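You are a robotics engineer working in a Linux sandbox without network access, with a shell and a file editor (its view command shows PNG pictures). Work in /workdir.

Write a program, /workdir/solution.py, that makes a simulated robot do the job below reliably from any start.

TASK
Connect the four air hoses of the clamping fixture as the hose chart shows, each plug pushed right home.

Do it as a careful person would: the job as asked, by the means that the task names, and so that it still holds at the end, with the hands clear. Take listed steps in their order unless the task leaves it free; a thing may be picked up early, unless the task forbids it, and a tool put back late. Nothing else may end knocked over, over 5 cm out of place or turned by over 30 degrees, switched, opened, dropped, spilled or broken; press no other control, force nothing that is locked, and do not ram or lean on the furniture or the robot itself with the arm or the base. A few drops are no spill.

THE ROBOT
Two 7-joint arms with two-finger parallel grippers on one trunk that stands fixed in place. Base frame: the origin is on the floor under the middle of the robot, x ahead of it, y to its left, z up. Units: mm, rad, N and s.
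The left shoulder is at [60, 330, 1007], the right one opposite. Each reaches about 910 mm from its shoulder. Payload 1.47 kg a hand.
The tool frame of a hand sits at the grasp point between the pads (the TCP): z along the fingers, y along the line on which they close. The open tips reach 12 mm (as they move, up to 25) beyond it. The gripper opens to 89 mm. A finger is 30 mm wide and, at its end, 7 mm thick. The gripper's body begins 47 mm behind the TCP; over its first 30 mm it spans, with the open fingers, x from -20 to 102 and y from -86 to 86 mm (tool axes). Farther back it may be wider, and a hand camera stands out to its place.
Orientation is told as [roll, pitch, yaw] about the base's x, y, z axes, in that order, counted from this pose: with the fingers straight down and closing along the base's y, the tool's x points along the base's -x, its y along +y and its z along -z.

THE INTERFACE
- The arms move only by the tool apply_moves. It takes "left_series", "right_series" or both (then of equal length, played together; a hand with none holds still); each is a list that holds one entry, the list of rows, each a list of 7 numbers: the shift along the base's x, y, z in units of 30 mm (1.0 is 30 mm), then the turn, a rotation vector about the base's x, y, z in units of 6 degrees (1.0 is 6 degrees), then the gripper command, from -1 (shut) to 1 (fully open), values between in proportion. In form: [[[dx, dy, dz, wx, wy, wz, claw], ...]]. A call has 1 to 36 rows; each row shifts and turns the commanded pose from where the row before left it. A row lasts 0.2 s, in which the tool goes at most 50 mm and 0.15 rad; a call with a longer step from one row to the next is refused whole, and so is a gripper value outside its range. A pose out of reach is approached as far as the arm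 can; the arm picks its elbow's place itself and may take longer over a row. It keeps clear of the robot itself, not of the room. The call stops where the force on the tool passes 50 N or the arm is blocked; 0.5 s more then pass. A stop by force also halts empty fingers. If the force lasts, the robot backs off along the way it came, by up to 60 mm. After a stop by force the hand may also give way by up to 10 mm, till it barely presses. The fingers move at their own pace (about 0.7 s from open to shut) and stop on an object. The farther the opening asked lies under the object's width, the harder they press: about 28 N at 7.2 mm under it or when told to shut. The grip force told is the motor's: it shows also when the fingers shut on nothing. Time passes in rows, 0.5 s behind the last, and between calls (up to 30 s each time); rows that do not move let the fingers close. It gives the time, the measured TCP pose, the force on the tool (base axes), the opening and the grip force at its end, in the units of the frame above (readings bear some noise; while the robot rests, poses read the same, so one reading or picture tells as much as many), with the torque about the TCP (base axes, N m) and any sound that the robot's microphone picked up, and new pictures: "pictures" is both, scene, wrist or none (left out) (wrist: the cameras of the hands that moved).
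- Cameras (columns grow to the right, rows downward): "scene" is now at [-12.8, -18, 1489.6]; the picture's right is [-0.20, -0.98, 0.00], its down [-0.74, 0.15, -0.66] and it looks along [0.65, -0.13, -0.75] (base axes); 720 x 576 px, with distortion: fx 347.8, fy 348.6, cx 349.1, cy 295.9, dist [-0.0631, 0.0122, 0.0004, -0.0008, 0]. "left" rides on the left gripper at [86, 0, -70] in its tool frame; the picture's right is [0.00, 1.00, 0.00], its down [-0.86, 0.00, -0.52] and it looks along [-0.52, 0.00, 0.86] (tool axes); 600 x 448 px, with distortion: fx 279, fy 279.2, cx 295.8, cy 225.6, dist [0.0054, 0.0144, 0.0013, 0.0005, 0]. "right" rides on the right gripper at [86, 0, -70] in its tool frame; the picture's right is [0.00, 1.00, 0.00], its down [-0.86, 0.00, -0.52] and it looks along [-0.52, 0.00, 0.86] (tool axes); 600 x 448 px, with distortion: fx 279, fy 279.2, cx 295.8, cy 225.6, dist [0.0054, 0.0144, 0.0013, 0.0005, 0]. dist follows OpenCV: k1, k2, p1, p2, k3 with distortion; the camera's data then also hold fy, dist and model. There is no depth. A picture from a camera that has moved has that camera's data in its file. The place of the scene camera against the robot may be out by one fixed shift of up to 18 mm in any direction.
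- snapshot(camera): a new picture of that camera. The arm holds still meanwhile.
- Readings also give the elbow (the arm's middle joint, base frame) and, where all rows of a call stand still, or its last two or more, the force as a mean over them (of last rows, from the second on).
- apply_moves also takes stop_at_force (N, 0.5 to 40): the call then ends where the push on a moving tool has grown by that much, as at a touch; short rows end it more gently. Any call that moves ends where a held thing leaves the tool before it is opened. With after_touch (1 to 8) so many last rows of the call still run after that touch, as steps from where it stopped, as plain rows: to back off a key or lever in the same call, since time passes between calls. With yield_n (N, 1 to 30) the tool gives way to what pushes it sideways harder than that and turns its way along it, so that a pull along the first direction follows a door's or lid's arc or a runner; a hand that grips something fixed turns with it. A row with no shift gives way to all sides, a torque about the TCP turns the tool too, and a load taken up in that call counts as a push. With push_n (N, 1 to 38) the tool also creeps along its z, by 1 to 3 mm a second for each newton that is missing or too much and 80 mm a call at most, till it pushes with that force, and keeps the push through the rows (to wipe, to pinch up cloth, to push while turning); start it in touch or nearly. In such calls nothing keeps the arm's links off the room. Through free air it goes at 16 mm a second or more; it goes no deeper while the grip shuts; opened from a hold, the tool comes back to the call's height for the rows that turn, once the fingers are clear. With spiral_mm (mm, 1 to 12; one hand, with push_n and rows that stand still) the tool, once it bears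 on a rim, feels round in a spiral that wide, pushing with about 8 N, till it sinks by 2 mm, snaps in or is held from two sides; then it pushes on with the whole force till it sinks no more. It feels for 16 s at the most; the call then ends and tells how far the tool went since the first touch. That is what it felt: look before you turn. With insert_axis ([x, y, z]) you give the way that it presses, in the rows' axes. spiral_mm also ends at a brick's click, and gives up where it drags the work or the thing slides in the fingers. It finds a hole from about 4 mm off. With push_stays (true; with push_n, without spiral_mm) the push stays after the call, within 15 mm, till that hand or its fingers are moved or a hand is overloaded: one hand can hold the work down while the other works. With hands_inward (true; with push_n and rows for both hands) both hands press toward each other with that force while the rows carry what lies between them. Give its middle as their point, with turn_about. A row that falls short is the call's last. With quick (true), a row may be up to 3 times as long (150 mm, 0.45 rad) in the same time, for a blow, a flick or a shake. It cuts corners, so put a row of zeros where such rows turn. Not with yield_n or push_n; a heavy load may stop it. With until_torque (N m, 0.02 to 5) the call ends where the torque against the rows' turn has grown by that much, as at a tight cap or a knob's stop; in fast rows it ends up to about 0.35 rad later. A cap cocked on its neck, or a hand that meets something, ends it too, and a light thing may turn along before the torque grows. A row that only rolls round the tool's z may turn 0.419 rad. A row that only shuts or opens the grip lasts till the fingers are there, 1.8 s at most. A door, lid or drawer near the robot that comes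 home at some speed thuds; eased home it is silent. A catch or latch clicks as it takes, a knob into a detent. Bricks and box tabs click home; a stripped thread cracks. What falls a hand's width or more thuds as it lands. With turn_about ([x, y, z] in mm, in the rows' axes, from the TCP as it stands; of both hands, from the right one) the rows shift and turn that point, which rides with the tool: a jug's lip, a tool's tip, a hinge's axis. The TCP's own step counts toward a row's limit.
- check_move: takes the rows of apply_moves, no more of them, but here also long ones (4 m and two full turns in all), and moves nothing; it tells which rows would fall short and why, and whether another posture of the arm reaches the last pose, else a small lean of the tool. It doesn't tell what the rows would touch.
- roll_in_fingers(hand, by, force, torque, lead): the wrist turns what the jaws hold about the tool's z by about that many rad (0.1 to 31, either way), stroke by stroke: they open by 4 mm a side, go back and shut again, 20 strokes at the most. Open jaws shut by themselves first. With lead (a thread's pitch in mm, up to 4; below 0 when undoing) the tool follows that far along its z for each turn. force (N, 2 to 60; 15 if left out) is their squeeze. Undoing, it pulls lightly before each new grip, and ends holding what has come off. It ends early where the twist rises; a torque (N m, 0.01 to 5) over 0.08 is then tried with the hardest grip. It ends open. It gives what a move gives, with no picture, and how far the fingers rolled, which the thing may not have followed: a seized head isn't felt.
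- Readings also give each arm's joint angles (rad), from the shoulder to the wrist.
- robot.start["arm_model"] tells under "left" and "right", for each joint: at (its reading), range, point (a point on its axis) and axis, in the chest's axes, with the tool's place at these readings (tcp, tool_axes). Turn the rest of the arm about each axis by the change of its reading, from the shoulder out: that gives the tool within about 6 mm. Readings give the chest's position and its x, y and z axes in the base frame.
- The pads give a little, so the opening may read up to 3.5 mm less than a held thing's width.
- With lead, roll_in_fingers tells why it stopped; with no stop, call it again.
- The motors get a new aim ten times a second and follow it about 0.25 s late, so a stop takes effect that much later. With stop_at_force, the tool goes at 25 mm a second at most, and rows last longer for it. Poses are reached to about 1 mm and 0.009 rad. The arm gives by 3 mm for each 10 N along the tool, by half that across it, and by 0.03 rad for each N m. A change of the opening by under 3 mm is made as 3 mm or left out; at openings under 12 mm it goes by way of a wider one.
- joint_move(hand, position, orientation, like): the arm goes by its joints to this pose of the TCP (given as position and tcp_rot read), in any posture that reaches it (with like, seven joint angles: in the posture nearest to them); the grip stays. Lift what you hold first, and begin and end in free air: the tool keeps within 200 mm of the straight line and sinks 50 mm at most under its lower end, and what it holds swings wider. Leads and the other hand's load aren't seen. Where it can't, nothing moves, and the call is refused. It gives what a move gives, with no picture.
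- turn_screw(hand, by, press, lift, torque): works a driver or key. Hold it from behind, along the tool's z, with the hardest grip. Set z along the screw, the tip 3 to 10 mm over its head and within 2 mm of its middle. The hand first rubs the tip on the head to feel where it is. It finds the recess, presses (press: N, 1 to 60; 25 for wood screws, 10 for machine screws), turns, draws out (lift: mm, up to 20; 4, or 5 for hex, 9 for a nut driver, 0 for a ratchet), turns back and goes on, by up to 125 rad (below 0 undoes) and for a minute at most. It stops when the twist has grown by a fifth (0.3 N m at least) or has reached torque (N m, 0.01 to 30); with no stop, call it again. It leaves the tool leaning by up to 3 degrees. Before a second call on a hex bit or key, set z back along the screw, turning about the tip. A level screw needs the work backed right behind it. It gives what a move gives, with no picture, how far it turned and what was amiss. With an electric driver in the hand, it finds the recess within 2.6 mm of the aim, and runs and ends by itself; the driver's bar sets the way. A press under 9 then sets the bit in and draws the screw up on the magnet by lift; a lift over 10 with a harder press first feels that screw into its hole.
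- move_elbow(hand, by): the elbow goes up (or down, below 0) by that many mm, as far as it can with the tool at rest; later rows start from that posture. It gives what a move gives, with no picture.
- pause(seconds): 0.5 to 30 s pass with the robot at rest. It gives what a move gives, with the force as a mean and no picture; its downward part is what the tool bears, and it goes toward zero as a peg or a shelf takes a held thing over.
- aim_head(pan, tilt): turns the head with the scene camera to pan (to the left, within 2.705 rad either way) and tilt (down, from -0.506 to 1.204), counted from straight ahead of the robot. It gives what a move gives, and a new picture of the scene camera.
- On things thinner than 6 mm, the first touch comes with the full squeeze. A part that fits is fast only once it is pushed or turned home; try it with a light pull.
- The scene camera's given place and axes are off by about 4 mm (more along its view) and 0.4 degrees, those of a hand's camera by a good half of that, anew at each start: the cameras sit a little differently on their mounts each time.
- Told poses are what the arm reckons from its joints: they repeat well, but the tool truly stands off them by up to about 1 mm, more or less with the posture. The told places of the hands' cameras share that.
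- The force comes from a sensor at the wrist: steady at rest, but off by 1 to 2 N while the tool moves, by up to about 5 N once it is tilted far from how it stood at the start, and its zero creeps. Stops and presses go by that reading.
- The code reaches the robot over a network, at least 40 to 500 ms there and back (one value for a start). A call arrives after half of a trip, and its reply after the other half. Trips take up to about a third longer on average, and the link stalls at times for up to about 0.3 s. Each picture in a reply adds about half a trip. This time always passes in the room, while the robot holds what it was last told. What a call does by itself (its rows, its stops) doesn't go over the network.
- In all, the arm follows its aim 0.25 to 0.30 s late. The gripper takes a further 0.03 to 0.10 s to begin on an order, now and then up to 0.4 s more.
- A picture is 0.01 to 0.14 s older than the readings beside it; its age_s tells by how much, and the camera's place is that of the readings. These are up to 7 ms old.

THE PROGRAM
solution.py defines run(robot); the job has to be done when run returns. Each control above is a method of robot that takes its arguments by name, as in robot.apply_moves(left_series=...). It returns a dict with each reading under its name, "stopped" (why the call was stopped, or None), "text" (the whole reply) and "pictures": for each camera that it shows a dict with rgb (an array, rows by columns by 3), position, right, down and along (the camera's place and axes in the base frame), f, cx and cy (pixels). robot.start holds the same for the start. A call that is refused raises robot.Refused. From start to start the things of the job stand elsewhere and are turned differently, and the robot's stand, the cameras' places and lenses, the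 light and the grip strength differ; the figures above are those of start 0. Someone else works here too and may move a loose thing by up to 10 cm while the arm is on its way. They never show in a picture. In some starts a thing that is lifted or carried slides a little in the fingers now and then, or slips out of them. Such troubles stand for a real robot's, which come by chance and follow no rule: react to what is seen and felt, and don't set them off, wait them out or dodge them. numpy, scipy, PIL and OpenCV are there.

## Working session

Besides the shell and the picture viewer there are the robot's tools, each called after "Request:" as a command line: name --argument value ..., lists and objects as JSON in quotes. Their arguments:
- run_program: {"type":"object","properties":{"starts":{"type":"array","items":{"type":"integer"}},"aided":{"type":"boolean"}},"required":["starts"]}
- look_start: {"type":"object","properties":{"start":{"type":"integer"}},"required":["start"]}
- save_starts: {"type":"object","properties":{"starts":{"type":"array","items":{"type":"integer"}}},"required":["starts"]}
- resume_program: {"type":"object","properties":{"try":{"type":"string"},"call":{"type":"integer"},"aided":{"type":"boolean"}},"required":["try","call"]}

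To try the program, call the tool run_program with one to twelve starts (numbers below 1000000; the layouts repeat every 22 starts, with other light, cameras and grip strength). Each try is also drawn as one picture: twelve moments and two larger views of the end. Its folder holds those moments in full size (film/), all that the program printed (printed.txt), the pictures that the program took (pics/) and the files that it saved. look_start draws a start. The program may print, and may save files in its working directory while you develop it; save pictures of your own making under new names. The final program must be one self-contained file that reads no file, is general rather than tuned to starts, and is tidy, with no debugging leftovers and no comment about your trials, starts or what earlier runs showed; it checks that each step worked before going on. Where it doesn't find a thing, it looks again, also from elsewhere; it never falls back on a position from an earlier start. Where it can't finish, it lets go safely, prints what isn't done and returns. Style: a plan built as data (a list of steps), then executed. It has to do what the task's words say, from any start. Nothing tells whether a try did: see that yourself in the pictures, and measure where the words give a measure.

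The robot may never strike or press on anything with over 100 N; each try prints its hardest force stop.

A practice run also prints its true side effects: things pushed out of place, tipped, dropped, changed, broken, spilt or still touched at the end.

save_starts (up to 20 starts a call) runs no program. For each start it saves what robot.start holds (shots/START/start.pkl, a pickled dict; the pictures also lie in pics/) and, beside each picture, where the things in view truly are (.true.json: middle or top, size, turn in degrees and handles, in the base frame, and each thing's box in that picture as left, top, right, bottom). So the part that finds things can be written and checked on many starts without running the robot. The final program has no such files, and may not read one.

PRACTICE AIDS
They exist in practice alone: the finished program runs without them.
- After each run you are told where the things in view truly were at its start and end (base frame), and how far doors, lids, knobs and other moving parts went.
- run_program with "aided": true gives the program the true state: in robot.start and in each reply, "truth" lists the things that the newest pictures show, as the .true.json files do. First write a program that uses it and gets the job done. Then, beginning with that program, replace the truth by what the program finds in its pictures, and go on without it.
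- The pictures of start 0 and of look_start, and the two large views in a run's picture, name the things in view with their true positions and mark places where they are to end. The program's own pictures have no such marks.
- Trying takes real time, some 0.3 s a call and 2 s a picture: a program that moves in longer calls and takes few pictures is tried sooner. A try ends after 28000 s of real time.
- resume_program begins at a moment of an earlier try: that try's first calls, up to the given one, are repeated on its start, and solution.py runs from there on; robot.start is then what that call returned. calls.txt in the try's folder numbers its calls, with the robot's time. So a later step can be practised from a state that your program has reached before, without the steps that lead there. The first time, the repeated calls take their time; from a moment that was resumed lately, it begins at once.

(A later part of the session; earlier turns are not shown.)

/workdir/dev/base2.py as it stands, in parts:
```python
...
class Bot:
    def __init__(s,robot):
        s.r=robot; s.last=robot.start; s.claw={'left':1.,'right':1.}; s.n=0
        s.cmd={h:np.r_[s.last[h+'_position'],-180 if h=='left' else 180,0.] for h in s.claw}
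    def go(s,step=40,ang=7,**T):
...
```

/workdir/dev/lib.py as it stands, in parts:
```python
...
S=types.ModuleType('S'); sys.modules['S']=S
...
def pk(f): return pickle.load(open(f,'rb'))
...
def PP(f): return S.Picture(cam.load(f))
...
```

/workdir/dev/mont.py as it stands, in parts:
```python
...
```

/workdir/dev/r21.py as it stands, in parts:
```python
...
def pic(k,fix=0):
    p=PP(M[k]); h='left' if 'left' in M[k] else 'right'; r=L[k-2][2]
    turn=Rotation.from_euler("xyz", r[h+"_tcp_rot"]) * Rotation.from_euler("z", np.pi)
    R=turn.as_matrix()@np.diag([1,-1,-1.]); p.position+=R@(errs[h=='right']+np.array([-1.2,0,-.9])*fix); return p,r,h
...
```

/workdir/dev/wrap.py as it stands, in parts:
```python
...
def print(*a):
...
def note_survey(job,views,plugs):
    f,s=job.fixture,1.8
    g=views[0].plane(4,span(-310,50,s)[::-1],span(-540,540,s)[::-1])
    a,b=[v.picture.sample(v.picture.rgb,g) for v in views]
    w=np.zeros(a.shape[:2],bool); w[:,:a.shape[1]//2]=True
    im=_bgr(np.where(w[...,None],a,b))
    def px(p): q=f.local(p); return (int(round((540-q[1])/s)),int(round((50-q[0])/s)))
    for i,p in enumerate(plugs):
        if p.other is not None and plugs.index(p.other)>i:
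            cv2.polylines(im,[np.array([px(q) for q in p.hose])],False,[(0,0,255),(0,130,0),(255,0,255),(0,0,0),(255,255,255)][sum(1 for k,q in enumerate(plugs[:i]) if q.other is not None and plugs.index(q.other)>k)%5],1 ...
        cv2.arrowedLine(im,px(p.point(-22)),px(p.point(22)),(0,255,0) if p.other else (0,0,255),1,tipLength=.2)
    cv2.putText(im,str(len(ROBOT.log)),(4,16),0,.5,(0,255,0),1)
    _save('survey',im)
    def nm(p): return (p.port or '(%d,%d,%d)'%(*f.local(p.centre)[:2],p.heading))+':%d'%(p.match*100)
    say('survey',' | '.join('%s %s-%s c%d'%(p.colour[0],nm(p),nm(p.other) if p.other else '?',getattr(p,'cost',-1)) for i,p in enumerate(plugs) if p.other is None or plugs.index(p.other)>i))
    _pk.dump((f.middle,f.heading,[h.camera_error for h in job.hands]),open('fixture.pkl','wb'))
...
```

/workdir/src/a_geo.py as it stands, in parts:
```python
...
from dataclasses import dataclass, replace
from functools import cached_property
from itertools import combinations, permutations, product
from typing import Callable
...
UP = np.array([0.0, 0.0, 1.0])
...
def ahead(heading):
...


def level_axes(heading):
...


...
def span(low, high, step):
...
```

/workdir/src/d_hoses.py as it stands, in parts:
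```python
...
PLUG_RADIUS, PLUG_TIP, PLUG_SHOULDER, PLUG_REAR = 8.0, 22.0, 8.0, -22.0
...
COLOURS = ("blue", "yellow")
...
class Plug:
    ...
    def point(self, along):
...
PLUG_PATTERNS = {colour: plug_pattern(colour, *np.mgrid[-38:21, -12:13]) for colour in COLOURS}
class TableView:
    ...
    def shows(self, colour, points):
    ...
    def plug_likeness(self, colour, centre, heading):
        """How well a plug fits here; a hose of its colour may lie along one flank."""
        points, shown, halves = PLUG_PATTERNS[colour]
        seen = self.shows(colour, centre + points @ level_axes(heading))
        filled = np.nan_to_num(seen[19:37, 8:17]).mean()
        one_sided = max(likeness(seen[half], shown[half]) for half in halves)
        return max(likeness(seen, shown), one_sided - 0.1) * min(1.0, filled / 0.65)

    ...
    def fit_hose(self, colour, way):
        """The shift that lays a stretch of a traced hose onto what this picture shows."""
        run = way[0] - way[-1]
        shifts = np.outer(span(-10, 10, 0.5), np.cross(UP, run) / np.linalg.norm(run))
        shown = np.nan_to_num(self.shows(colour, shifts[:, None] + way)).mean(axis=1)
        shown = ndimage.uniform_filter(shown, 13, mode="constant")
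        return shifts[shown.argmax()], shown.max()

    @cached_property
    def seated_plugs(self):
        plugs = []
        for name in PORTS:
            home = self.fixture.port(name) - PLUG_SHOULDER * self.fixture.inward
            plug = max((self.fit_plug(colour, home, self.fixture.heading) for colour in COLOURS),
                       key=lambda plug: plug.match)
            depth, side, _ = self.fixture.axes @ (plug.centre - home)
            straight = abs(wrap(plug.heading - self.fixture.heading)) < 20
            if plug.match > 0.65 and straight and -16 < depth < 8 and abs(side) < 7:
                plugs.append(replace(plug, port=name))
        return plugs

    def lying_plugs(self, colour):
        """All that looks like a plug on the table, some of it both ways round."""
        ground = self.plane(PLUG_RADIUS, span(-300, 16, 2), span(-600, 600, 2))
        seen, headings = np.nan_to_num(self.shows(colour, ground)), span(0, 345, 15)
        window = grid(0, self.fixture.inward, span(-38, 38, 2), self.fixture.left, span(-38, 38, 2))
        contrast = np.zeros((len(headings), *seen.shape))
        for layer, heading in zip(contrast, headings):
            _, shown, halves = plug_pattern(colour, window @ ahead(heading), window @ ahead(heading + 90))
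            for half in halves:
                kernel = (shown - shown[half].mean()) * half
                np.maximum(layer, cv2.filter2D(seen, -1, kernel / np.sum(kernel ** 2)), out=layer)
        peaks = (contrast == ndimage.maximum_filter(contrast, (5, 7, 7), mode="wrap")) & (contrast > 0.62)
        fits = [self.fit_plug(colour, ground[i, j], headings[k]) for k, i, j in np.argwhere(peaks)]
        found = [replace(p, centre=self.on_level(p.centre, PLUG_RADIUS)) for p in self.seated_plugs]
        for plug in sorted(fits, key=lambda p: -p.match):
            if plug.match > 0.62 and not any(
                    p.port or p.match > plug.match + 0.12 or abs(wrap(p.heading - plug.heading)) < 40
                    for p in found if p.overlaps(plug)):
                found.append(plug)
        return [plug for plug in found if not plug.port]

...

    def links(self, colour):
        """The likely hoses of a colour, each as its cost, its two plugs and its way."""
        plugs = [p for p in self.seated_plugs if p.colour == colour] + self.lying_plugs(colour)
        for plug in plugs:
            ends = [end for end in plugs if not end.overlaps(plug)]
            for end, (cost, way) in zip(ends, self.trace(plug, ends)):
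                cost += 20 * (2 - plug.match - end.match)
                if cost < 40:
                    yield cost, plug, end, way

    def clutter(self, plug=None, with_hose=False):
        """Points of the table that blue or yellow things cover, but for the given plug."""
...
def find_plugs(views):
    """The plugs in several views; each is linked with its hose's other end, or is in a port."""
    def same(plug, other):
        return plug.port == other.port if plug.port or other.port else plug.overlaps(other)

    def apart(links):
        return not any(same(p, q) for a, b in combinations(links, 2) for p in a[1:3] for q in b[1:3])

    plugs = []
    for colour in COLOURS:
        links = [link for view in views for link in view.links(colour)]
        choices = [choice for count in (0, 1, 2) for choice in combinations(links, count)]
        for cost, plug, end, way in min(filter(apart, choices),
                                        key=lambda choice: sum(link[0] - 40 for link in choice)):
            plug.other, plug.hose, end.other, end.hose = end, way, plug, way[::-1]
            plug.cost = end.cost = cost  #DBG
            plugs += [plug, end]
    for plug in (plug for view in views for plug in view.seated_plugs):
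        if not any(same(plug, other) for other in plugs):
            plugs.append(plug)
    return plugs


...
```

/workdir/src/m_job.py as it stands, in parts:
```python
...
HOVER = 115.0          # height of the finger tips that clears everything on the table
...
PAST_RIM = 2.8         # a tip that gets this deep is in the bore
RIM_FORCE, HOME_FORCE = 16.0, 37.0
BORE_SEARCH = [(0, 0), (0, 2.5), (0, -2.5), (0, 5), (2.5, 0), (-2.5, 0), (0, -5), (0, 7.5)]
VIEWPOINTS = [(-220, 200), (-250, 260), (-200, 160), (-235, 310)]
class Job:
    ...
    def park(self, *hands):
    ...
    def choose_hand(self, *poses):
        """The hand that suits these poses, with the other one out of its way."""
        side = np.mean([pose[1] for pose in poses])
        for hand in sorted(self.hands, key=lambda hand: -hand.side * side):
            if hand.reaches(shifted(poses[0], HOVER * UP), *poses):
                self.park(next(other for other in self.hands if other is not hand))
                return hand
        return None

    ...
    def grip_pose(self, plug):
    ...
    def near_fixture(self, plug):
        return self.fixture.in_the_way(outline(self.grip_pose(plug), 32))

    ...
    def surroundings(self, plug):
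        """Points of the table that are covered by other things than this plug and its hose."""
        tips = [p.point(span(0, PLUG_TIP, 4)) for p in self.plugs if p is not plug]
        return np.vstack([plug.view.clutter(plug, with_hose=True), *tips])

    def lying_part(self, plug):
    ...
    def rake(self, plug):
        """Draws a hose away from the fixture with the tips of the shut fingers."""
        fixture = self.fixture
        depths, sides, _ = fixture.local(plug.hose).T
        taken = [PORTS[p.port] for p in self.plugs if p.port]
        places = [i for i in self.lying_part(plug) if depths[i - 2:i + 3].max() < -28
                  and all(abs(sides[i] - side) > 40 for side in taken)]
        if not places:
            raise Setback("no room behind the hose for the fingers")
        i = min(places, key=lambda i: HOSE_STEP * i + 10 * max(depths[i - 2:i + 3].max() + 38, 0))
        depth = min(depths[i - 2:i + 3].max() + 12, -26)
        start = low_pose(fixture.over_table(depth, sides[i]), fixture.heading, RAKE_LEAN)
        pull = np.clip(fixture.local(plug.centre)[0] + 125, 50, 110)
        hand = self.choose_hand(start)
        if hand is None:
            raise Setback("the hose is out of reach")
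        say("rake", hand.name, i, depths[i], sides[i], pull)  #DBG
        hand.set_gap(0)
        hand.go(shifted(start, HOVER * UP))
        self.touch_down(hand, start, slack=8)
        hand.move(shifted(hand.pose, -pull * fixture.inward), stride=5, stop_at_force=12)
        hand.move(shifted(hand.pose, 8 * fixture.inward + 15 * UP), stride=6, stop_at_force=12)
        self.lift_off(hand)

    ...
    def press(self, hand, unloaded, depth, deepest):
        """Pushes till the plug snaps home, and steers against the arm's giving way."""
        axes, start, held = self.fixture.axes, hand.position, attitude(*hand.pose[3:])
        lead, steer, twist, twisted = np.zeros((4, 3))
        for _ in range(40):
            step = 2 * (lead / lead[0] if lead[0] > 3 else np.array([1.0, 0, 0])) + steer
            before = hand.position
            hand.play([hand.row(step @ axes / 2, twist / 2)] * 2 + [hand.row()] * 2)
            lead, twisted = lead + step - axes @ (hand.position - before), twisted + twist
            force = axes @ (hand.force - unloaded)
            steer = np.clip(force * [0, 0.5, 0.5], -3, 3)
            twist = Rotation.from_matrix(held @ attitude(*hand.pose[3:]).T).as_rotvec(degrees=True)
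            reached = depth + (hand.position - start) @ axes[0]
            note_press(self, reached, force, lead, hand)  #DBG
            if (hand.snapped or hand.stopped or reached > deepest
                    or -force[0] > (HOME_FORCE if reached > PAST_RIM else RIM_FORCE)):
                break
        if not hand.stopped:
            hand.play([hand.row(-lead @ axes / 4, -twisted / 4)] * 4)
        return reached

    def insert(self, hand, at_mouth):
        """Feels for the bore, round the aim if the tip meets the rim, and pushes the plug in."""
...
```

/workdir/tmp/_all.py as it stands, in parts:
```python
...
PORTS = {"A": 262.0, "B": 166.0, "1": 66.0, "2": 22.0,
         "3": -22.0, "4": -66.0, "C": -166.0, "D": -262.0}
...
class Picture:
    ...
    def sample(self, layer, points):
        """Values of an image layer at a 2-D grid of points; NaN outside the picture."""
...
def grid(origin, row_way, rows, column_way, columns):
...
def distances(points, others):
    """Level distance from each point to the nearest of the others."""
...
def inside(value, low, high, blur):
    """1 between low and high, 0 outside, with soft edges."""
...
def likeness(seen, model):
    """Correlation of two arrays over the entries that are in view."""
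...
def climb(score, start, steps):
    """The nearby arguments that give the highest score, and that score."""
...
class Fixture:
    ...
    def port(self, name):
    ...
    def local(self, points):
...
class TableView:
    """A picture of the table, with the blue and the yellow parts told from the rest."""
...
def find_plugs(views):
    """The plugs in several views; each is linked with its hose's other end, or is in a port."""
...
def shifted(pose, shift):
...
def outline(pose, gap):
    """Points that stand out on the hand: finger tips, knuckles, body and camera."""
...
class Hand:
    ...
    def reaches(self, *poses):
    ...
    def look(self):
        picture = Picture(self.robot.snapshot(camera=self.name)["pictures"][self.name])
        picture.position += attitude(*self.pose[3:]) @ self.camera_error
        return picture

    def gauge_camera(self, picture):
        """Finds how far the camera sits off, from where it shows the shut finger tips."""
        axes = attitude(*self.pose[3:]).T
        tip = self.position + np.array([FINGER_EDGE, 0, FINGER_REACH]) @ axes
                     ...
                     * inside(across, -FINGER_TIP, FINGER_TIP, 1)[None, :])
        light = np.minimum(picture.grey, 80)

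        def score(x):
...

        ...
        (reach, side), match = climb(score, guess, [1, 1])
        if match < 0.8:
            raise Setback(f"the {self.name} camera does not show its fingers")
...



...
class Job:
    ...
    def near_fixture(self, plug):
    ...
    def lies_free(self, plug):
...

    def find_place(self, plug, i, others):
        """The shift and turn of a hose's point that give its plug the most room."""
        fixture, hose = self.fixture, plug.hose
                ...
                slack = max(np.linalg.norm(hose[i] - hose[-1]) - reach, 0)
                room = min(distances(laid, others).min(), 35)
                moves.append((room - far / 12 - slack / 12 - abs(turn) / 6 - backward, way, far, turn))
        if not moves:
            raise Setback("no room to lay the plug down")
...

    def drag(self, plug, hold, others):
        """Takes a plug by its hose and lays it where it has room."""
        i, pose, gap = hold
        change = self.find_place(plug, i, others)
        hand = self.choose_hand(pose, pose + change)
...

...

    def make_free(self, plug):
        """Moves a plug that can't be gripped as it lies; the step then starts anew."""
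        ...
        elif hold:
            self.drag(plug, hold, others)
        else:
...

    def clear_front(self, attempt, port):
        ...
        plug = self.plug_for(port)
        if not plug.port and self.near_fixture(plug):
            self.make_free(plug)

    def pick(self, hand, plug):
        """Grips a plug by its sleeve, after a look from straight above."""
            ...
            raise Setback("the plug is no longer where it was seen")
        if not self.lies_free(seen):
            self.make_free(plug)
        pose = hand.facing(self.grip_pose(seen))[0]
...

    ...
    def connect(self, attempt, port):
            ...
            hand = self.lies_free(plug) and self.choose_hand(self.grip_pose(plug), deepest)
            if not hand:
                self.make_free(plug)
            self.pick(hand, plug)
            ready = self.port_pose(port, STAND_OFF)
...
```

```bash
cd /workdir && cat runs/024_start17/printed.txt | cut -c1-200| head -60; cat runs/023_start17/dbg.txt | grep -v "press " | cut -c1-230 | sed -n 150,200p; echo; cat runs/023_start0/dbg.txt | grep -v "press " | cut -c1-230 | head -120
```

```text
[625.  -48.4 795.6] [-0.1 -0.1 -0.1] [ 0. -3.  0.] [ 0.5 -0.  -0.2] ([670.0, -48.0, 786.0], 93)  
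[627.3 -47.7 795.7] [ 0.1  0.1 -0.1] [-3. -1.  0.] [ 0.2 -0.8 -0.4] ([670.0, -48.0, 786.0], 93)  
[629.4 -48.1 795.7] [-0.3  0.3 -0.2] [-3. -2.  0.] [ 0.1 -0.3 -0.4] ([670.0, -48.0, 786.0], 93)  
[631.  -48.1 795.5] [-3.7 -0.3  0.3] [-4.  3.  1.] [ 0.5 -0.2 -0.3] ([670.0, -48.0, 786.0], 93)  
[629.8 -48.  794.7] [-7.  -0.6  0.6] [ 0. 14. -1.] [ 3.7 -0.4  0.6] ([670.0, -48.0, 786.0], 93)  
[629.8 -47.7 794.6] [-10.5  -0.5   0.6] [-5. 17. -2.] [ 5.7 -1.3  1.4] ([670.0, -48.0, 786.0], 93)  
[629.8 -47.8 794.5] [-13.9  -1.    1.2] [-5. 22. -2.] [ 7.7 -1.9  2.2] ([670.0, -48.0, 786.0], 93)  
[629.9 -47.8 794.5] [-16.5  -1.3   0.8] [-3. 28. -2.] [ 9.6 -2.9  3.4] ([670.0, -48.0, 786.0], 93)  
[630.  -47.6 794.6] [-18.6  -0.1   0.1] [-2. 31.  0.] [11.5 -4.4  4.5] ([670.0, -48.0, 786.0], 93)  
[630.  -47.8 794.5] [-20.6   0.7  -0.5] [-1. 35.  1.] [13.5 -5.   5.4] ([670.0, -48.0, 786.0], 93)  
[630.  -47.8 794.4] [-24.6  -0.2   0.8] [ 3. 36.  1.] [15.5 -5.3  6. ] ([670.0, -48.0, 786.0], 93)  
[630.1 -47.7 794.5] [-28.8   0.1   0. ] [-2. 45. -1.] [17.4 -6.2  7.1] ([670.0, -48.0, 786.0], 93)  
[630.2 -47.7 794.6] [-28.    0.6  -1.4] [-2. 46.  0.] [18.  -6.5  8.8] ([670.0, -48.0, 786.0], 93)  
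[634.3 -47.9 797.2] [-22.4   2.4  -4.8] [ 2. 40.  5.] [15.1 -6.4  9.1] ([675.0, -48.0, 787.0], 89) SNAP 
  [683] touch 0.91
yellow plug into port D: the plug had to be drawn from the fixture
  [692] survey b 1:95-B:97 c8 | b C:97-3:92 c6 | y (-73,-405,-64):93-4:86 c7 | y 2:83-? c-1
  [695] survey b B:98-1:97 c6 | b C:98-3:96 c4 | y 4:93-(-73,-406,-64):90 c6 | y 2:89-? c-1
  [698] survey b 1:93-B:97 c7 | b 3:89-C:96 c7 | y (-73,-405,-64):95-4:78 c10 | y 2:82-? c-1
  [702] hover [ -73.4 -408.1] -64.59 m 0.95 vs survey [ 2.2 -1.1  0. ] room 99.00 true-seen [-0.7 -1.2  1.6] 90
  [706] touch 0.80
  [708] grip 15.70
  [710] mouth D 1.33 3.37 0.78
  [710] held right slide -0.43 side 0.37 m 0.87 gap 15.70 true-seen [-0.6 -0.6 -0.3] z 787.00 90
  [714] enter 0 0 4.82 [-0.4  0.4 -0.4] ([664.0, -332.0, 787.0], 90)
  [731] short -0.65 -0.49 0.90 ([675.0, -332.0, 787.0], 89)
yellow plug into port D: done
  [734] survey b B:98-1:97 c7 | b 3:95-C:98 c4 | y 4:91-D:90 c8 | y 2:87-? c-1
  [737] survey b B:97-1:95 c7 | b C:97-3:92 c6 | y 4:87-D:89 c9 | y 2:84-? c-1
  [740] survey b B:98-1:97 c6 | b C:98-3:96 c4 | y 4:93-D:89 c7 | y 2:88-? c-1
yellow plug into port A: the hose from port 2 shows no free end
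  [743] survey b 1:93-B:97 c8 | b C:96-3:88 c7 | y 4:78-D:89 c11 | y 2:83-? c-1
  [746] survey b B:98-1:97 c7 | b 3:95-C:98 c4 | y D:90-4:90 c8 | y 2:87-? c-1
  [749] survey b 1:95-B:98 c8 | b C:97-3:92 c6 | y 4:87-D:90 c9 | y 2:84-? c-1
yellow plug into port A: the hose from port 2 shows no free end
  [752] survey b B:98-1:97 c6 | b 3:96-C:98 c4 | y D:90-4:92 c7 | y 2:88-? c-1
  [755] survey b 1:93-B:96 c8 | b 3:88-C:96 c7 | y D:89-4:77 c11 | y 2:82-? c-1
  [758] survey b B:98-1:97 c6 | b 3:95-C:98 c5 | y D:90-4:91 c8 | y 2:86-? c-1
yellow plug into port A: the hose from port 2 shows no free end
  [761] survey b B:98-1:95 c7 | b 3:92-C:97 c6 | y D:90-4:86 c9 | y 2:84-? c-1
  [764] survey b B:98-1:97 c6 | b C:98-3:96 c4 | y D:90-4:93 c7 | y 2:89-? c-1
  [767] survey b 1:93-B:97 c7 | b 3:89-C:96 c6 | y D:90-4:78 c11 | y 2:83-? c-1
yellow plug into port A: the hose from port 2 shows no free end
  [770] survey b 1:97-B:98 c7 | b C:98-3:95 c5 | y 4:91-D:90 c8 | y 2:87-? c-1
  [773] survey b B:97-1:95 c7 | b C:97-3:92 c6 | y D:90-4:87 c9 | y 2:84-? c-1
  [776] survey b B:98-1:97 c6 | b 3:96-C:98 c4 | y 4:93-D:90 c7 | y 2:89-? c-1
yellow plug into port A: the hose from port 2 shows no free end
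  [779] survey b B:97-1:93 c8 | b C:96-3:88 c7 | y D:90-4:76 c11 | y 2:83-? c-1
  [782] survey b 1:97-B:98 c6 | b C:98-3:95 c5 | y D:90-4:91 c7 | y 2:87-? c-1
  [785] survey b B:98-1:95 c8 | b C:97-3:92 c6 | y 4:87-D:90 c9 | y 2:84-? c-1
yellow plug into port A: the hose from port 2 shows no free end
  [788] survey b B:98-1:97 c6 | b 3:97-C:98 c4 | y D:91-4:92 c7 | y 2:88-? c-1
  [791] survey b B:96-1:93 c8 | b C:96-3:89 c7 | y 4:77-D:89 c11 | y 2:83-? c-1
  [794] survey b B:98-1:97 c6 | b 3:95-C:98 c4 | y D:90-4:91 c8 | y 2:87-? c-1
yellow plug into port A: the hose from port 2 shows no free end
  [797] survey b 1:95-B:98 c7 | b 3:92-C:97 c6 | y 4:87-D:90 c9 | y 2:83-? c-1
  [800] survey b 1:97-B:98 c6 | b 3:96-C:98 c4 | y 4:93-D:90 c7 | y 2:89-? c-1
  [803] survey b B:97-1:93 c8 | b 3:89-C:96 c7 | y D:89-4:78 c11 | y 2:82-? c-1
yellow plug into port A: the hose from port 2 shows no free end
  [806] survey b 1:97-B:98 c7 | b C:98-3:95 c4 | y 4:91-D:90 c8 | y 2:86-? c-1
  [809] survey b 1:95-B:98 c7 | b 3:92-C:97 c6 | y 4:86-D:90 c9 | y 2:84-? c-1
  [812] survey b B:98-1:97 c6 | b 3:97-C:98 c4 | y D:89-4:92 c8 | y 2:89-? c-1
Not done: the yellow hose from 2 to A.

  [3] Fixture(middle=array([ 682.1, -123.1,  784.8]), heading=np.float64(0.3081290155990408))
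find the fixture and read the chart: done
  [8] cam left [-0.5  2.8 -0.4] 0.90
  [11] touch 1.38
  [12] table 738.99
gauge the left hand: done
  [16] cam right [-1.   2.  -0.7] 0.92
  [19] touch 0.70
  [20] table 739.69
gauge the right hand: done
  [24] survey b (-87,289,91):98-(-75,-145,-87):97 c2 | b (-184,32,89):98-(-193,-406,-90):98 c1 | y (-148,-21,-90):92-(-143,414,89):91 c4 | y (-90,158,80):87-(-166,-274,-100):95 c5
make room for plug 1: done
make room for plug 4: done
make room for plug 2: done
make room for plug 3: done
  [28] hover [ -75.3 -150.3] -88.10 m 0.98 vs survey [5.  0.3 0. ] room 71.41 true-seen [-0.8 -0.5  0.3] 90
  [32] touch 0.40
  [34] grip 16.00
  [36] mouth 1 0.50 4.05 0.89
  [36] held right slide -0.09 side 0.14 m 0.96 gap 16.00 true-seen [-0.4 -0.7 -1.6] z 786.00 90
  [40] enter 0 0 6.27 [-0.4  0.3 -1.2] ([666.0, -54.0, 785.0], 95)
  [55] short -0.25 0.48 0.97 ([675.0, -54.0, 787.0], 90)
blue plug into port 1: done
  [58] survey b 1:97-(-70,360,81):98 c3 | b (-184,31,88):98-(-193,-406,-91):97 c2 | y (-165,-259,-99):93-(-133,177,88):95 c9 | y (-148,-22,-90):83-(-143,413,89):91 c6
  [62] hover [-186.6   31.5] 89.32 m 0.98 vs survey [-0.5  2.   0. ] room 24.59 true-seen [-0.4 -1.7  0.3] 90
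  [66] touch 0.70
  [68] grip 16.00
  [70] mouth 3 -0.03 3.90 0.90
  [70] held right slide 0.36 side 0.35 m 0.96 gap 16.00 true-seen [-0.4 -0.1 -1.5] z 786.00 90
  [74] enter 0 0 3.04 [ 0.4 -0.5 -0.2] ([663.0, -142.0, 787.0], 91)
  [89] short -0.48 -0.04 0.97 ([675.0, -142.0, 787.0], 89)
blue plug into port 3: done
  [92] survey b (-70,361,80):98-1:97 c3 | b 3:95-(-199,-365,-96):98 c4 | y (-132,177,88):95-(-165,-259,-98):92 c11 | y (-148,-22,-90):83-(-143,414,90):90 c6
  [96] drag right 40 24 [-146.7  -81.5  -44.2] [-70.   0.   0.   0.   0.   0.] [-2.   0.2  0. ] 0.643141
  [100] touch 0.51
yellow plug into port 4: the plug had to be laid free
  [113] survey b (-68,367,72):98-1:97 c3 | b 3:95-(-199,-351,-90):98 c3 | y (-143,414,89):91-(-153,-21,-93):92 c4 | y (-176,-256,-71):94-(-144,166,67):78 c8
  [117] hover [-152.9  -25. ] -93.00 m 0.90 vs survey [3.3 0.8 0. ] room 48.27 true-seen [ 0.2 -1.4  0.3] 90
  [121] touch 0.50
  [123] grip 16.00
  [125] mouth 2 0.28 3.93 0.89
  [125] held right slide -0.64 side 0.12 m 0.89 gap 16.00 true-seen [-0.2 -0.  -1.7] z 786.00 90
  [129] enter 0 0 5.12 [ 0.1  0.5 -1.2] ([665.0, -97.0, 786.0], 93)
  [148] short -0.91 0.11 0.91 ([675.0, -98.0, 787.0], 90)
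yellow plug into port 2: done
  [151] survey b (-68,368,67):98-1:97 c9 | b 3:95-(-199,-351,-90):98 c4 | y (-149,373,81):94-2:87 c5 | y (-168,-254,-68):95-(-145,166,78):74 c9
  [155] drag right 11 24 [-166.3   82.1  -44.2] [-60.6  35.    0.    0.    0.    0. ] [-2.   0.3  0. ] 0.70783675
  [159] touch 0.71
yellow plug into port 4: the plug had to be laid free
  [168] survey b 1:97-(-68,368,67):98 c9 | b 3:95-(-200,-350,-90):98 c3 | y 2:87-(-149,371,80):94 c6 | y (-207,198,74):95-(-174,-224,-75):87 c7
  [174] drag left 4 24 [-220.8  153.7  -44.2] [-12.5  21.7   0.    0.    0.    0. ] [ 0.5 -0.1 -0. ] 0.8022313
  [178] touch 0.21
yellow plug into port 4: the plug had to be laid free
  [187] survey b (-68,368,67):98-1:97 c10 | b 3:95-(-201,-350,-90):98 c3 | y 2:87-(-149,371,80):94 c6 | y (-222,221,76):94-(-179,-204,-77):84 c8
  [193] drag left 4 24 [-234.8  176.9  -44.2] [ 0. 25.  0.  0.  0.  0.] [ 0.5 -0.1 -0. ] 0.82899225
  [197] touch 0.21
yellow plug into port 4: the plug had to be laid free
  [206] survey b (-68,368,67):98-1:97 c10 | b (-201,-346,-90):98-3:95 c3 | y (-150,371,80):95-2:87 c6 | y (-180,-184,-83):80-(-228,245,83):91 c9
  [212] drag left 4 24 [-235.1  198.2  -44.2] [ 0. 25.  0.  0.  0.  0.] [ 0.5 -0.  -0. ] 0.7610408
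  [216] touch 0.41
yellow plug into port 4: the plug had to be laid free
  [225] survey b 1:97-(-68,368,66):98 c10 | b (-201,-344,-89):98-3:95 c3 | y (-150,371,81):94-2:88 c6 | y (-172,-158,-82):81-(-234,275,90):97 c7
  [231] drag left 4 24 [-235.3  229.1  -44.2] [ 0. 25.  0.  0.  0.  0.] [-0.5 -0.   0. ] 0.6289199
  [235] touch 0.31
yellow plug into port 4: the plug had to be laid free
  [244] survey b 1:97-(-67,369,67):98 c10 | b (-201,-344,-89):97-3:95 c3 | y 2:87-(-149,372,80):95 c5 | y (-161,-126,-77):80-(-238,303,96):95 c6
  [250] drag left 4 24 [-233.   259.2  -44.2] [12.5 21.7  0.   0.   0.   0. ] [-2.5 -0.3  0. ] 0.67138666
  [254] touch 0.11
yellow plug into port 4: the plug had to be laid free
  [263] survey b (-68,369,66):98-1:97 c10 | b (-201,-343,-90):98-3:95 c3 | y 2:88-(-149,372,81):94 c6
  [266] survey b (-67,369,66):98-1:95 c10 | b (-202,-343,-90):98-3:92 c4 | y 2:85-(-149,372,80):96 c6
  [269] survey b (-68,368,67):98-1:97 c10 | b (-201,-343,-90):97-3:96 c3 | y (-149,371,81):93-2:88 c5
yellow plug into port 4: a loose yellow hose is not in view
  [272] survey b (-67,370,66):98-1:93 c11 | b (-202,-343,-90):97-3:89 c6 | y (-229,324,100):96-(-165,-91,-81):70 c10 | y (4,4,-1):85-(-149,372,80):96 c9 | y 2:82-? c-1
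  [276] hover [-66.7 368.6] 67.29 m 0.98 vs survey [-1.  -1.6  0. ] room 61.77 true-seen [ 1.  -0.2  0.3] 90
  [280] touch 0.20
  [282] grip 16.00
  [284] mouth B -0.92 1.71 0.82
  [284] held left slide 2.29 side -0.81 m 0.92 gap 16.00 true-seen [-0.   0.8 -1.2] z 786.00 90
  [288] enter 0 0 7.17 [-0.1 -0.2 -1.5] ([665.0, 45.0, 786.0], 92)
  [305] short -1.48 -0.02 0.96 ([675.0, 45.0, 787.0], 90)
blue plug into port B: done
  [308] survey b B:97-1:93 c9 | b 3:89-(-202,-343,-90):97 c6 | y (-229,324,100):95-(-164,-92,-81):69 c10 | y (5,2,-1):85-(-166,323,73):97 c8 | y 2:81-? c-1
  [312] hover [-203.  -345.7] -90.01 m 0.99 vs survey [ 2.3 -0.6  0. ] room 99.00 true-seen [-0.9 -1.   0.3] 90
  [316] touch 0.30
  [318] grip 15.60
  [320] mouth C -0.36 4.78 0.84
  [320] held right slide -1.06 side -0.17 m 0.94 gap 15.60 true-seen [ 0.1 -0.2 -1. ] z 787.00 90
  [324] enter 0 0 3.40 [-1.5 -0.1  0.3] ([664.0, -285.0, 787.0], 91)
  [341] short -0.28 -0.08 0.98 ([675.0, -285.0, 787.0], 89)
blue plug into port C: done
  [344] survey b B:97-1:93 c9 | b 3:89-C:96 c7 | y (-166,323,73):97-(5,3,0):85 c8 | y (-233,323,101):94-(-167,-104,-82):88 c6 | y 2:81-? c-1
  [346] rake right 36 -188.50 106.88 110.00
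  [350] touch -0.54
yellow plug into port D: the plug had to be drawn from the fixture
  [357] survey b B:96-1:93 c5 | b 3:88-C:96 c7 | y (-233,323,94):94-(-167,-104,-82):89 c6 | y (5,3,-1):85-(-177,309,62):96 c8 | y 2:81-? c-1
  [359] rake right 38 -201.63 106.21 110.00
  [363] touch -0.44
yellow plug into port D: the plug had to be drawn from the fixture
  [370] survey b 1:94-B:97 c6 | b C:96-3:89 c7 | y 2:83-(-182,305,63):96 c6 | y (-233,323,91):94-(-167,-105,-82):88 c6
  [374] hover [-183.3  304.7] 63.76 m 0.95 vs survey [-1.2  0.1  0. ] room 29.40 true-seen [ 0.7 -0.6  0.3] 90
  [378] touch 0.10
  [380] grip 16.00
  [382] mouth A -0.48 2.59 0.87
  [382] held left slide 1.15 side -0.62 m 0.83 gap 16.00 true-seen [-0.1  0.8 -0.2] z 787.00 90
  [386] enter 0 0 4.89 [-1.  -0.3 -0.2] ([663.0, 142.0, 787.0], 91)
  [403] short -1.21 -0.42 0.93 ([675.0, 142.0, 787.0], 89)
yellow plug into port A: done
  [406] survey b B:97-1:94 c11 | b 3:89-C:96 c7 | y (-233,323,91):94-(-167,-104,-82):88 c6 | y (5,3,-1):85-A:93 c8 | y 2:81-? c-1
  [410] drag right 11 24 [-183.6  -26.   -44.2] [-50.  -86.6   0.    0.    0.    0. ] [-0.9 -0.3  0. ] 0.70980275
  [414] touch 0.61
yellow plug into port D: the plug had to be laid free
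  [423] survey b 1:94-B:97 c11 | b C:96-3:89 c7 | y A:93-(5,3,-1):85 c8 | y 2:82-? c-1
  [426] survey b B:98-1:97 c9 | b 3:95-C:98 c4 | y 2:87-A:93 c7 | y (-261,237,88):88-(-212,-189,-71):88 c11
  [430] hover [-212.9 -196.3] -71.53 m 0.92 vs survey [ 6.  -2.3  0. ] room 64.24 true-seen [ 0.1 -1.3  0.3] 90
  [434] touch 0.30
  [436] grip 16.00
  [438] mouth D -1.38 3.91 0.80
  [438] held right slide 0.05 side 0.01 m 0.89 gap 15.60 true-seen [-0.6 -0.4 -1.1] z 786.00 90
  [442] enter 0 0 3.78 [-0.1 -0.2 -0.1] ([663.0, -382.0, 786.0], 92)
```

```bash
cd /workdir && python3 dev/mont.py tmp/m.png 2 1.3 runs/023_start17/pics/002_left.png runs/023_start17/pics/003_right.png; ls runs/023_start17/pics | head -8; nproc
```

```text
000_left.json
000_left.png
000_right.json
000_right.png
000_scene.json
000_scene.png
002_left.json
002_left.png
2
```

View /workdir/tmp/m.png

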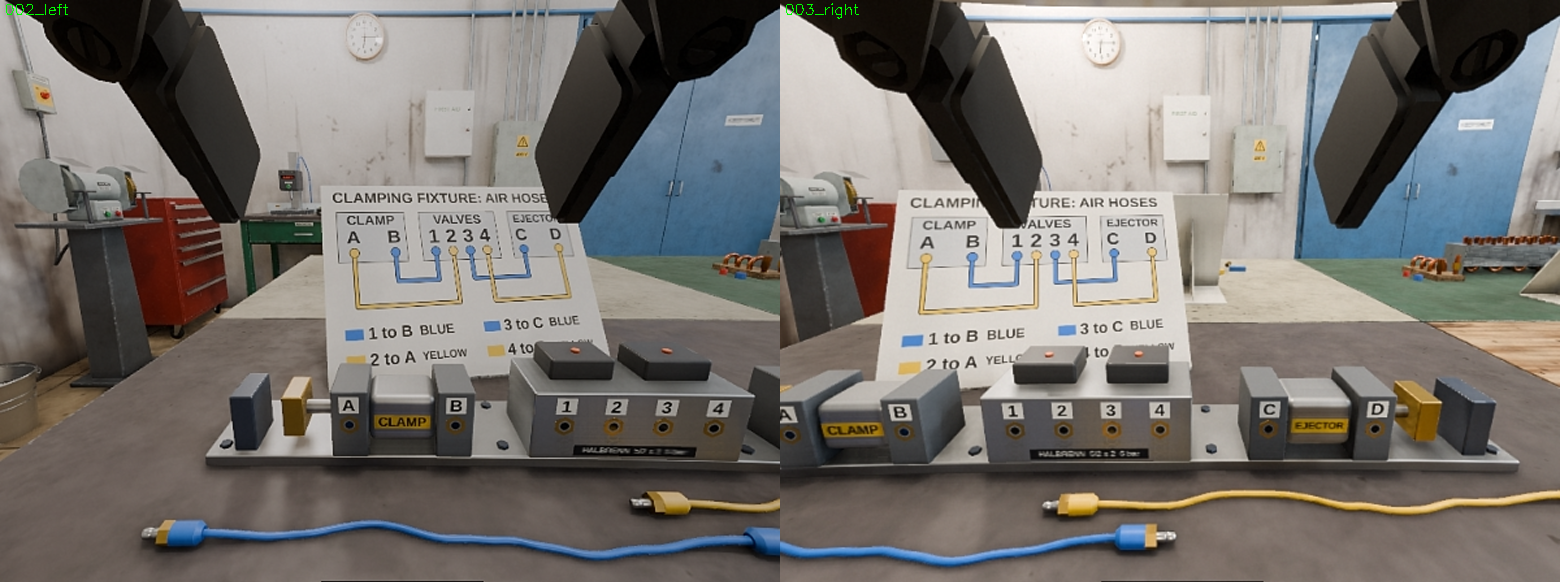

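```bash
cd /workdir && cp -r src src_v2 && python3 - <<'EOF'
import re
def sub(f, old, new, n=1):
    s=open(f).read()
    assert s.count(old)>=1, (f, old)
    open(f,'w').write(s.replace(old,new) if n==0 else s.replace(old,new,n))
d='src/d_hoses.py'
sub(d,'''        """How well a plug fits here; a hose of its colour may lie along one flank."""
        points, shown, halves = PLUG_PATTERNS[colour]
        seen = self.shows(colour, centre + points @ level_axes(heading))
        filled = np.nan_to_num(seen[19:37, 8:17]).mean()
''','''        """How well a plug fits here; other hoses may lie along one flank or across it."""
        points, shown, halves = PLUG_PATTERNS[colour]
        points = centre + points @ level_axes(heading)
        own, other = (self.shows(name, points) for name in sorted(COLOURS, key=colour.__ne__))
        filled = np.nan_to_num(own[19:37, 8:17]).mean()
        seen = np.maximum(own, other * shown)
''')
sub(d,'''    @cached_property
    def seated_plugs(self):''','''    def seated_plugs(self):''')
sub(d,'''    def lying_plugs(self, colour):''','''    def lying_plugs(self, colour, seated):''')
sub(d,'(contrast > 0.62)','(contrast > 0.52)')
sub(d,'''for p in self.seated_plugs]
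        for plug in sorted''','''for p in seated]
        for plug in sorted''')
sub(d,'''    def links(self, colour):''','''    def links(self, colour, seated):''')
sub(d,'''[p for p in self.seated_plugs if p.colour == colour] + self.lying_plugs(colour)''','''[p for p in seated if p.colour == colour] + self.lying_plugs(colour, seated)''')
sub(d,'''    plugs = []
    for colour in COLOURS:
        links = [link for view in views for link in view.links(colour)]''','''    sightings = sorted((plug for view in views for plug in view.seated_plugs()), key=lambda p: p.match)
    seated = list({plug.port: plug for plug in sightings}.values())
    plugs = []
    for colour in COLOURS:
        links = [link for view in views for link in view.links(colour, seated)]''')
sub(d,'''    for plug in (plug for view in views for plug in view.seated_plugs):
        if not any(same(plug, other) for other in plugs):
            plugs.append(plug)
    return plugs
''','''    return plugs + [plug for plug in seated if plug.other is None]
''')
sub('src/a_geo.py','from functools import cached_property\n','')
m='src/m_job.py'
sub(m,'''        for hand in sorted(self.hands, key=lambda hand: -hand.side * side):
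            if hand.reaches(shifted(poses[0], HOVER * UP), *poses):
                self.park(next(other for other in self.hands if other is not hand))
                return hand
''','''        for hand, other in sorted(permutations(self.hands), key=lambda pair: -pair[0].side * side):
            self.park(other)
            if hand.reaches(shifted(poses[0], HOVER * UP), *poses):
                return hand
''')
sub(m,'''        lead, steer, twist, twisted = np.zeros((4, 3))
        for _ in range(40):
            step = 2 * (lead / lead[0] if lead[0] > 3 else np.array([1.0, 0, 0])) + steer
''','''        lead, steer, twist, twisted, force = np.zeros((5, 3))
        wiggle, at_limit = cycle(WIGGLE), 0
        for _ in range(70):
            stride = np.clip(0.6 * (HOME_FORCE + force[0]), 0, 2.0 if -force[0] < RIM_FORCE else 1.3)
            step = stride * (lead / lead[0] if lead[0] > 3 else np.array([1.0, 0, 0])) + steer
''')
sub(m,'''            steer = np.clip(force * [0, 0.5, 0.5], -3, 3)
''','''            sway = next(wiggle) if -force[0] > RIM_FORCE else (0, 0)
            steer = np.r_[0, np.clip(0.5 * (force[1:] - sway), -3, 3)]
''')
sub(m,'''            if (hand.snapped or hand.stopped or reached > deepest
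                    or -force[0] > (HOME_FORCE if reached > PAST_RIM else RIM_FORCE)):
                break
''','''            at_limit += -force[0] > HOME_FORCE - 3
            if (hand.snapped or hand.stopped or reached > deepest or at_limit > len(WIGGLE)
                    or (reached < PAST_RIM and -force[0] > RIM_FORCE)):
                break
''')
sub(m,'''BORE_SEARCH =''','''WIGGLE = [(0, -3), (0, -6), (4, -3), (0, 0), (-4, -3), (0, -6), (0, 0), (0, 3)]  # sideways, upward
BORE_SEARCH =''')
sub('src/a_geo.py','import combinations, permutations','import combinations, cycle, permutations')
sub(m,'''        tips = [p.point(span(0, PLUG_TIP, 4)) for p in self.plugs if p is not plug]
        return np.vstack([plug.view.clutter(plug, with_hose=True), *tips])
''','''        bulk = [p.point(span(-24, 16, 4)) + side * ahead(p.heading + 90) for side in (-14, 0, 14)
                for p in self.plugs if p is not plug and not p.port]
        return np.vstack([plug.view.clutter(plug, with_hose=True), *bulk])
''')
sub(m,'np.clip(fixture.local(plug.centre)[0] + 125, 50, 110)','np.clip(fixture.local(plug.centre)[0] + 108, 40, 110)')
sub(m,'outline(self.grip_pose(plug), 32)','outline(self.grip_pose(plug), 28)')
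EOF
python3 - <<'EOF'
import sys; sys.path.insert(0,'/workdir/dev')
from lib import *
import os
for f in ['runs/023_start17/pics/%s'%x for x in sorted(os.listdir('/workdir/runs/023_start17/pics')) if x.endswith('png')][3:9]+['runs/023_start0/pics/%s'%x for x in sorted(os.listdir('/workdir/runs/023_start0/pics')) if x.endswith('png')][5:7]: print(f)
EOF
ls runs/021_start0/pics/*.png | sed -n 4,8p;  ls runs/020_start0/pics/*.png | sed -n 4,8p
```

```text
runs/023_start17/pics/002_left.png
runs/023_start17/pics/003_right.png
runs/023_start17/pics/011_left.png
runs/023_start17/pics/015_left.png
runs/023_start17/pics/026_right.png
runs/023_start17/pics/035_left.png
runs/023_start0/pics/010_left.png
runs/023_start0/pics/021_right.png
runs/021_start0/pics/003_left.png
runs/021_start0/pics/004_right.png
runs/021_start0/pics/014_left.png
runs/021_start0/pics/025_right.png
runs/021_start0/pics/033_left.png
runs/020_start0/pics/003_left.png
runs/020_start0/pics/004_right.png
runs/020_start0/pics/012_right.png
runs/020_start0/pics/015_right.png
runs/020_start0/pics/017_right.png
```

```bash
cd /workdir && cat > tmp/g.py <<'EOF'
import sys; sys.path.insert(0,'/workdir/dev')
from lib import *
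import os
from itertools import product
from scipy.spatial.transform import Rotation
def runpics(D):
    L=pk(D+'log.pkl'); snaps=[i+1 for i,(n,kw,r) in enumerate(L) if n=='snapshot']
    fs=sorted(x for x in glob.glob(D+'pics/*.png') if not os.path.basename(x).startswith('000'))
    return L,dict(zip(snaps,fs))
out=[]
for D,n in (('runs/023_start17/',3),('runs/023_start0/',2),('runs/021_start0/',2)):
    L,M=runpics(D)
    for k in list(M)[2:2+n]:
        p=PP(M[k]); h='left' if 'left' in M[k] else 'right'; r=L[k-2][2]
        turn=Rotation.from_euler("xyz", r[h+"_tcp_rot"]) * Rotation.from_euler("z", np.pi)
        axes=(turn.as_matrix()@np.diag([1,-1,-1.])).T
        tip=np.array(r[h+'_position'])+np.array([12.5,0,25.2])@axes
        along, across = S.span(-7, 9, 0.5), S.span(-13, 13, 0.5)
        clear = 1 - (S.inside(along, -99, 0, 1)[:, None]* S.inside(across, -7, 7, 1)[None, :])
        v=p.sample(p.grey,S.grid(tip,axes[2],S.span(-16,16,.25),axes[1],S.span(-20,20,.25)))
        out.append(np.repeat(np.clip(v*2,0,255).astype(np.uint8)[...,None],3,2))
        dark=np.median(p.sample(p.grey,S.grid(tip,axes[2],S.span(-16,-8,1),axes[1],S.span(-4,4,1))))
        s=M[k]+' dark %.0f '%dark
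        for th in (80,dark+30,dark+20,dark*1.5+5):
            light=np.minimum(p.grey,np.float32(th))
            def score(x):
                o=tip+x[0]*axes[2]+x[1]*axes[1]
                return S.likeness(p.sample(light,S.grid(o,axes[2],along,axes[1],across)),clear)
            g=max(product(S.span(-9,9,3),S.span(-6,6,3)),key=score)
            x,m=S.climb(score,g,[1,1]); s+=' | %5.2f %5.2f %.2f'%(*x,m)
        print(s)
cv2.imwrite('tmp/m.png',np.hstack(out))
EOF
python3 tmp/g.py
```

```text
runs/023_start17/pics/011_left.png dark 36  | -1.11 -1.00 0.78 | -0.84 -0.83 0.81 | -1.14 -0.82 0.84 | -0.91 -0.39 0.83
runs/023_start17/pics/015_left.png dark 36  | -1.75 -0.41 0.82 | -1.66 -0.42 0.86 | -1.64  0.07 0.88 | -1.64  0.07 0.88
runs/023_start17/pics/026_right.png dark 42  |  1.69  0.16 0.93 |  1.69  0.15 0.92 |  1.68  0.20 0.90 |  1.69  0.19 0.91
runs/023_start0/pics/010_left.png dark 36  |  1.04 -2.82 0.90 |  0.88 -2.31 0.91 |  0.84 -2.28 0.89 |  0.84 -2.27 0.90
runs/023_start0/pics/021_right.png dark 35  |  2.01 -2.04 0.92 |  2.00 -2.00 0.92 |  1.94 -1.96 0.90 |  1.95 -1.96 0.91
runs/021_start0/pics/014_left.png dark 31  |  0.28 -3.15 0.86 |  0.08 -3.01 0.91 |  0.08 -2.55 0.89 |  0.08 -2.55 0.89
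runs/021_start0/pics/025_right.png dark 34  |  1.61 -2.01 0.91 |  1.42 -1.97 0.92 |  1.37 -2.44 0.90 |  1.32 -1.96 0.90
```

View /workdir/tmp/m.png

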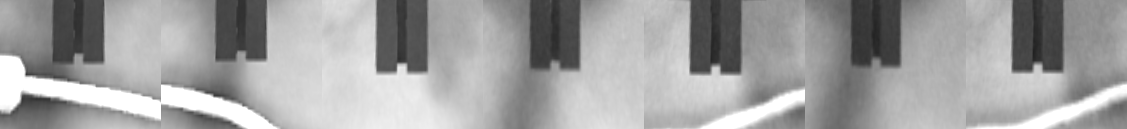

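```bash
cd /workdir && cat > dev/sub.py <<'EOF'
def sub(f, old, new):
    s=open(f).read()
    assert s.count(old)==1, (f, s.count(old), old)
    open(f,'w').write(s.replace(old,new))
a,b,d,h,m,z=['/workdir/src/%s.py'%x for x in ('a_geo','b_fixture','d_hoses','h_hand','m_job','z_run')]
EOF
python3 - <<'EOF'
exec(open('/workdir/dev/sub.py').read())
sub(h,'''        light = np.minimum(picture.grey, 80)
''','''        finger = grid(tip, axes[2], span(-18, -10, 1), axes[1], span(-3, 3, 1))
        light = np.minimum(picture.grey, np.median(picture.sample(picture.grey, finger)) + 30)
''')
sub(h,'if match < 0.8:','if match < 0.72:')
sub(m,'''    def find_place(self, plug, i, others):
        """The shift and turn of a hose's point that give its plug the most room."""''','''    def find_place(self, plug, port, i, others):
        """The shift and turn of a hose's point that give its plug room, near enough to its port."""''')
sub(m,'''                room = min(distances(laid, others).min(), 35)
                moves.append((room - far / 12 - slack / 12 - abs(turn) / 6 - backward, way, far, turn))
''','''                to_edge = max(fixture.local(hose[i])[0] - depths[-1], 0) * (depths[-1] < -130)
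                off_side = max(abs(sides[0] - PORTS[port]) - 200, 0)
                room = min(distances(laid, others).min(), 27)
                cost = far / 12 + (slack + to_edge + off_side) / 10 + abs(turn) / 8 + backward
                moves.append((room - cost, way, far, turn))
''')
sub(m,'''    def drag(self, plug, hold, others):''','''    def drag(self, plug, port, hold, others):''')
sub(m,'self.find_place(plug, i, others)','self.find_place(plug, port, i, others)')
sub(m,'''    def make_free(self, plug):''','''    def make_free(self, plug, port):''')
sub(m,'self.drag(plug, hold, others)','self.drag(plug, port, hold, others)')
sub(m,'''self.near_fixture(plug):
            self.make_free(plug)''','''self.near_fixture(plug):
            self.make_free(plug, port)''')
sub(m,'''    def pick(self, hand, plug):''','''    def pick(self, hand, plug, port):''')
sub(m,'''        if not self.lies_free(seen):
            self.make_free(plug)''','''        if not self.lies_free(seen):
            self.make_free(plug, port)''')
sub(m,'''            if not hand:
                self.make_free(plug)
            self.pick(hand, plug)''','''            if not hand:
                self.make_free(plug, port)
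            self.pick(hand, plug, port)''')
EOF
cat > tmp/s.py <<'EOF'
import sys; sys.path.insert(0,'/workdir/dev')
from lib import *
import os,time
from scipy.spatial.transform import Rotation
class Run:
    def __init__(s,D):
        s.L=L=pk(D+'/log.pkl'); snaps=[i+1 for i,(n,kw,r) in enumerate(L) if n=='snapshot']
        fs=sorted(x for x in glob.glob(D+'/pics/*.png') if not os.path.basename(x).startswith('000'))
        s.M=dict(zip(snaps,fs)); mid,hd,s.errs=pk(D+'/fixture.pkl'); s.f=S.Fixture(mid,hd)
    def pic(s,k):
        p=PP(s.M[k]); h='left' if 'left' in s.M[k] else 'right'
        r=[r for n,kw,r in s.L[:k] if h+'_tcp_rot' in r][-1]
        turn=Rotation.from_euler("xyz", r[h+"_tcp_rot"]) * Rotation.from_euler("z", np.pi)
        p.position+=turn.as_matrix()@np.diag([1,-1,-1.])@s.errs[h=='right']; return p
    def views(s,k): return [S.TableView(s.pic(j),s.f) for j in (k-1,k)]
    def truth(s,k): return [t for t in s.L[k-1][2].get('truth',[]) if 'plug' in t['name']]
def describe(f,plugs):
    def nm(p): return (p.port or '(%d,%d,%d)'%(*f.local(p.centre)[:2],p.heading))+':%d'%(p.match*100)
    return ' | '.join('%s %s-%s c%d'%(p.colour[0],nm(p),nm(p.other) if p.other else '?',getattr(p,'cost',-1)) for i,p in enumerate(plugs) if p.other is None or plugs.index(p.other)>i)
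EOF
cp tmp/s.py dev/run.py
cat > tmp/t.py <<'EOF'
import sys; sys.path.insert(0,'/workdir/dev')
from run import *
R=Run('runs/023_start0')
for k in (24,58,92,113,151,225,263,266,269,272,308,344,406,423,426):
    t=time.time(); print(k,describe(R.f,S.find_plugs(R.views(k))),'%.1fs'%(time.time()-t))
EOF
python3 tmp/t.py
```

```text
24 b (-87,289,91):98-(-75,-145,-87):97 c2 | b (-184,32,89):98-(-193,-406,-90):98 c1 | y (-148,-21,-90):92-(-143,414,89):91 c4 | y (-90,158,80):87-(-166,-274,-100):95 c5 3.6s
58 b 1:97-(-70,360,81):98 c3 | b (-193,-406,-91):97-(-184,31,88):98 c2 | y (-133,177,88):95-(-165,-259,-99):93 c9 | y (-148,-22,-90):83-(-143,413,89):91 c6 4.1s
92 b 1:97-(-70,361,80):98 c4 | b 3:95-(-199,-365,-96):98 c4 | y (-132,177,88):95-(-165,-259,-98):92 c10 | y (-148,-22,-90):83-(-143,414,90):90 c6 4.6s
113 b (-68,367,71):98-1:97 c3 | b 3:95-(-199,-351,-90):98 c3 | y (-143,414,89):91-(-153,-21,-93):92 c4 | y (-176,-256,-71):94-(-142,166,62):78 c8 4.7s
151 b (-68,368,67):98-1:97 c8 | b 3:95-(-199,-351,-90):98 c4 | y (-149,373,81):94-2:87 c5 | y (-168,-254,-68):95-(-141,166,72):74 c9 4.8s
225 b 1:97-(-68,368,67):98 c10 | b (-201,-344,-89):98-3:95 c3 | y (-234,275,90):97-(-172,-157,-80):86 c6 | y (-150,371,81):94-2:88 c6 4.2s
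263 b (-68,369,66):98-1:97 c10 | b (-201,-343,-90):98-3:95 c3 | y 2:88-(-149,372,81):94 c6 | y (-163,-103,-81):75-(-230,325,101):95 c7 4.2s
266 b 1:95-(-67,369,66):98 c11 | b (-202,-343,-90):98-3:92 c4 | y 2:85-(-149,372,80):96 c6 | y (-230,324,101):96-(-164,-103,-83):79 c6 5.1s
269 b (-68,368,67):98-1:97 c9 | b 3:96-(-201,-343,-90):97 c3 | y (-149,371,81):93-2:88 c5 | y (-162,-107,-81):68-(-230,324,101):94 c8 3.7s
272 b (-67,370,66):98-1:93 c11 | b 3:88-(-202,-343,-90):97 c6 | y (-149,372,80):96-2:82 c7 | y (-229,324,100):96-(-163,-102,-83):77 c6 4.4s
308 b 1:93-B:97 c9 | b (-202,-343,-90):97-3:89 c6 | y 2:81-(-166,323,73):97 c6 | y (-163,-103,-83):78-(-229,324,100):95 c6 5.1s
344 b B:97-1:93 c9 | b 3:89-C:96 c7 | y 2:81-(-233,323,101):94 c7 | y (-167,-104,-82):88-(-166,323,73):97 c6 5.4s
406 b B:97-1:94 c11 | b C:96-3:89 c7 | y 2:81-A:93 c8 | y (-233,323,91):94-(-167,-104,-82):88 c6 5.8s
423 b 1:94-B:97 c11 | b 3:89-C:96 c7 | y A:93-2:82 c8 5.6s
426 b 1:97-B:98 c9 | b 3:95-C:98 c4 | y 2:87-A:93 c7 | y (-261,237,88):88-(-212,-189,-71):88 c11 5.6s
```

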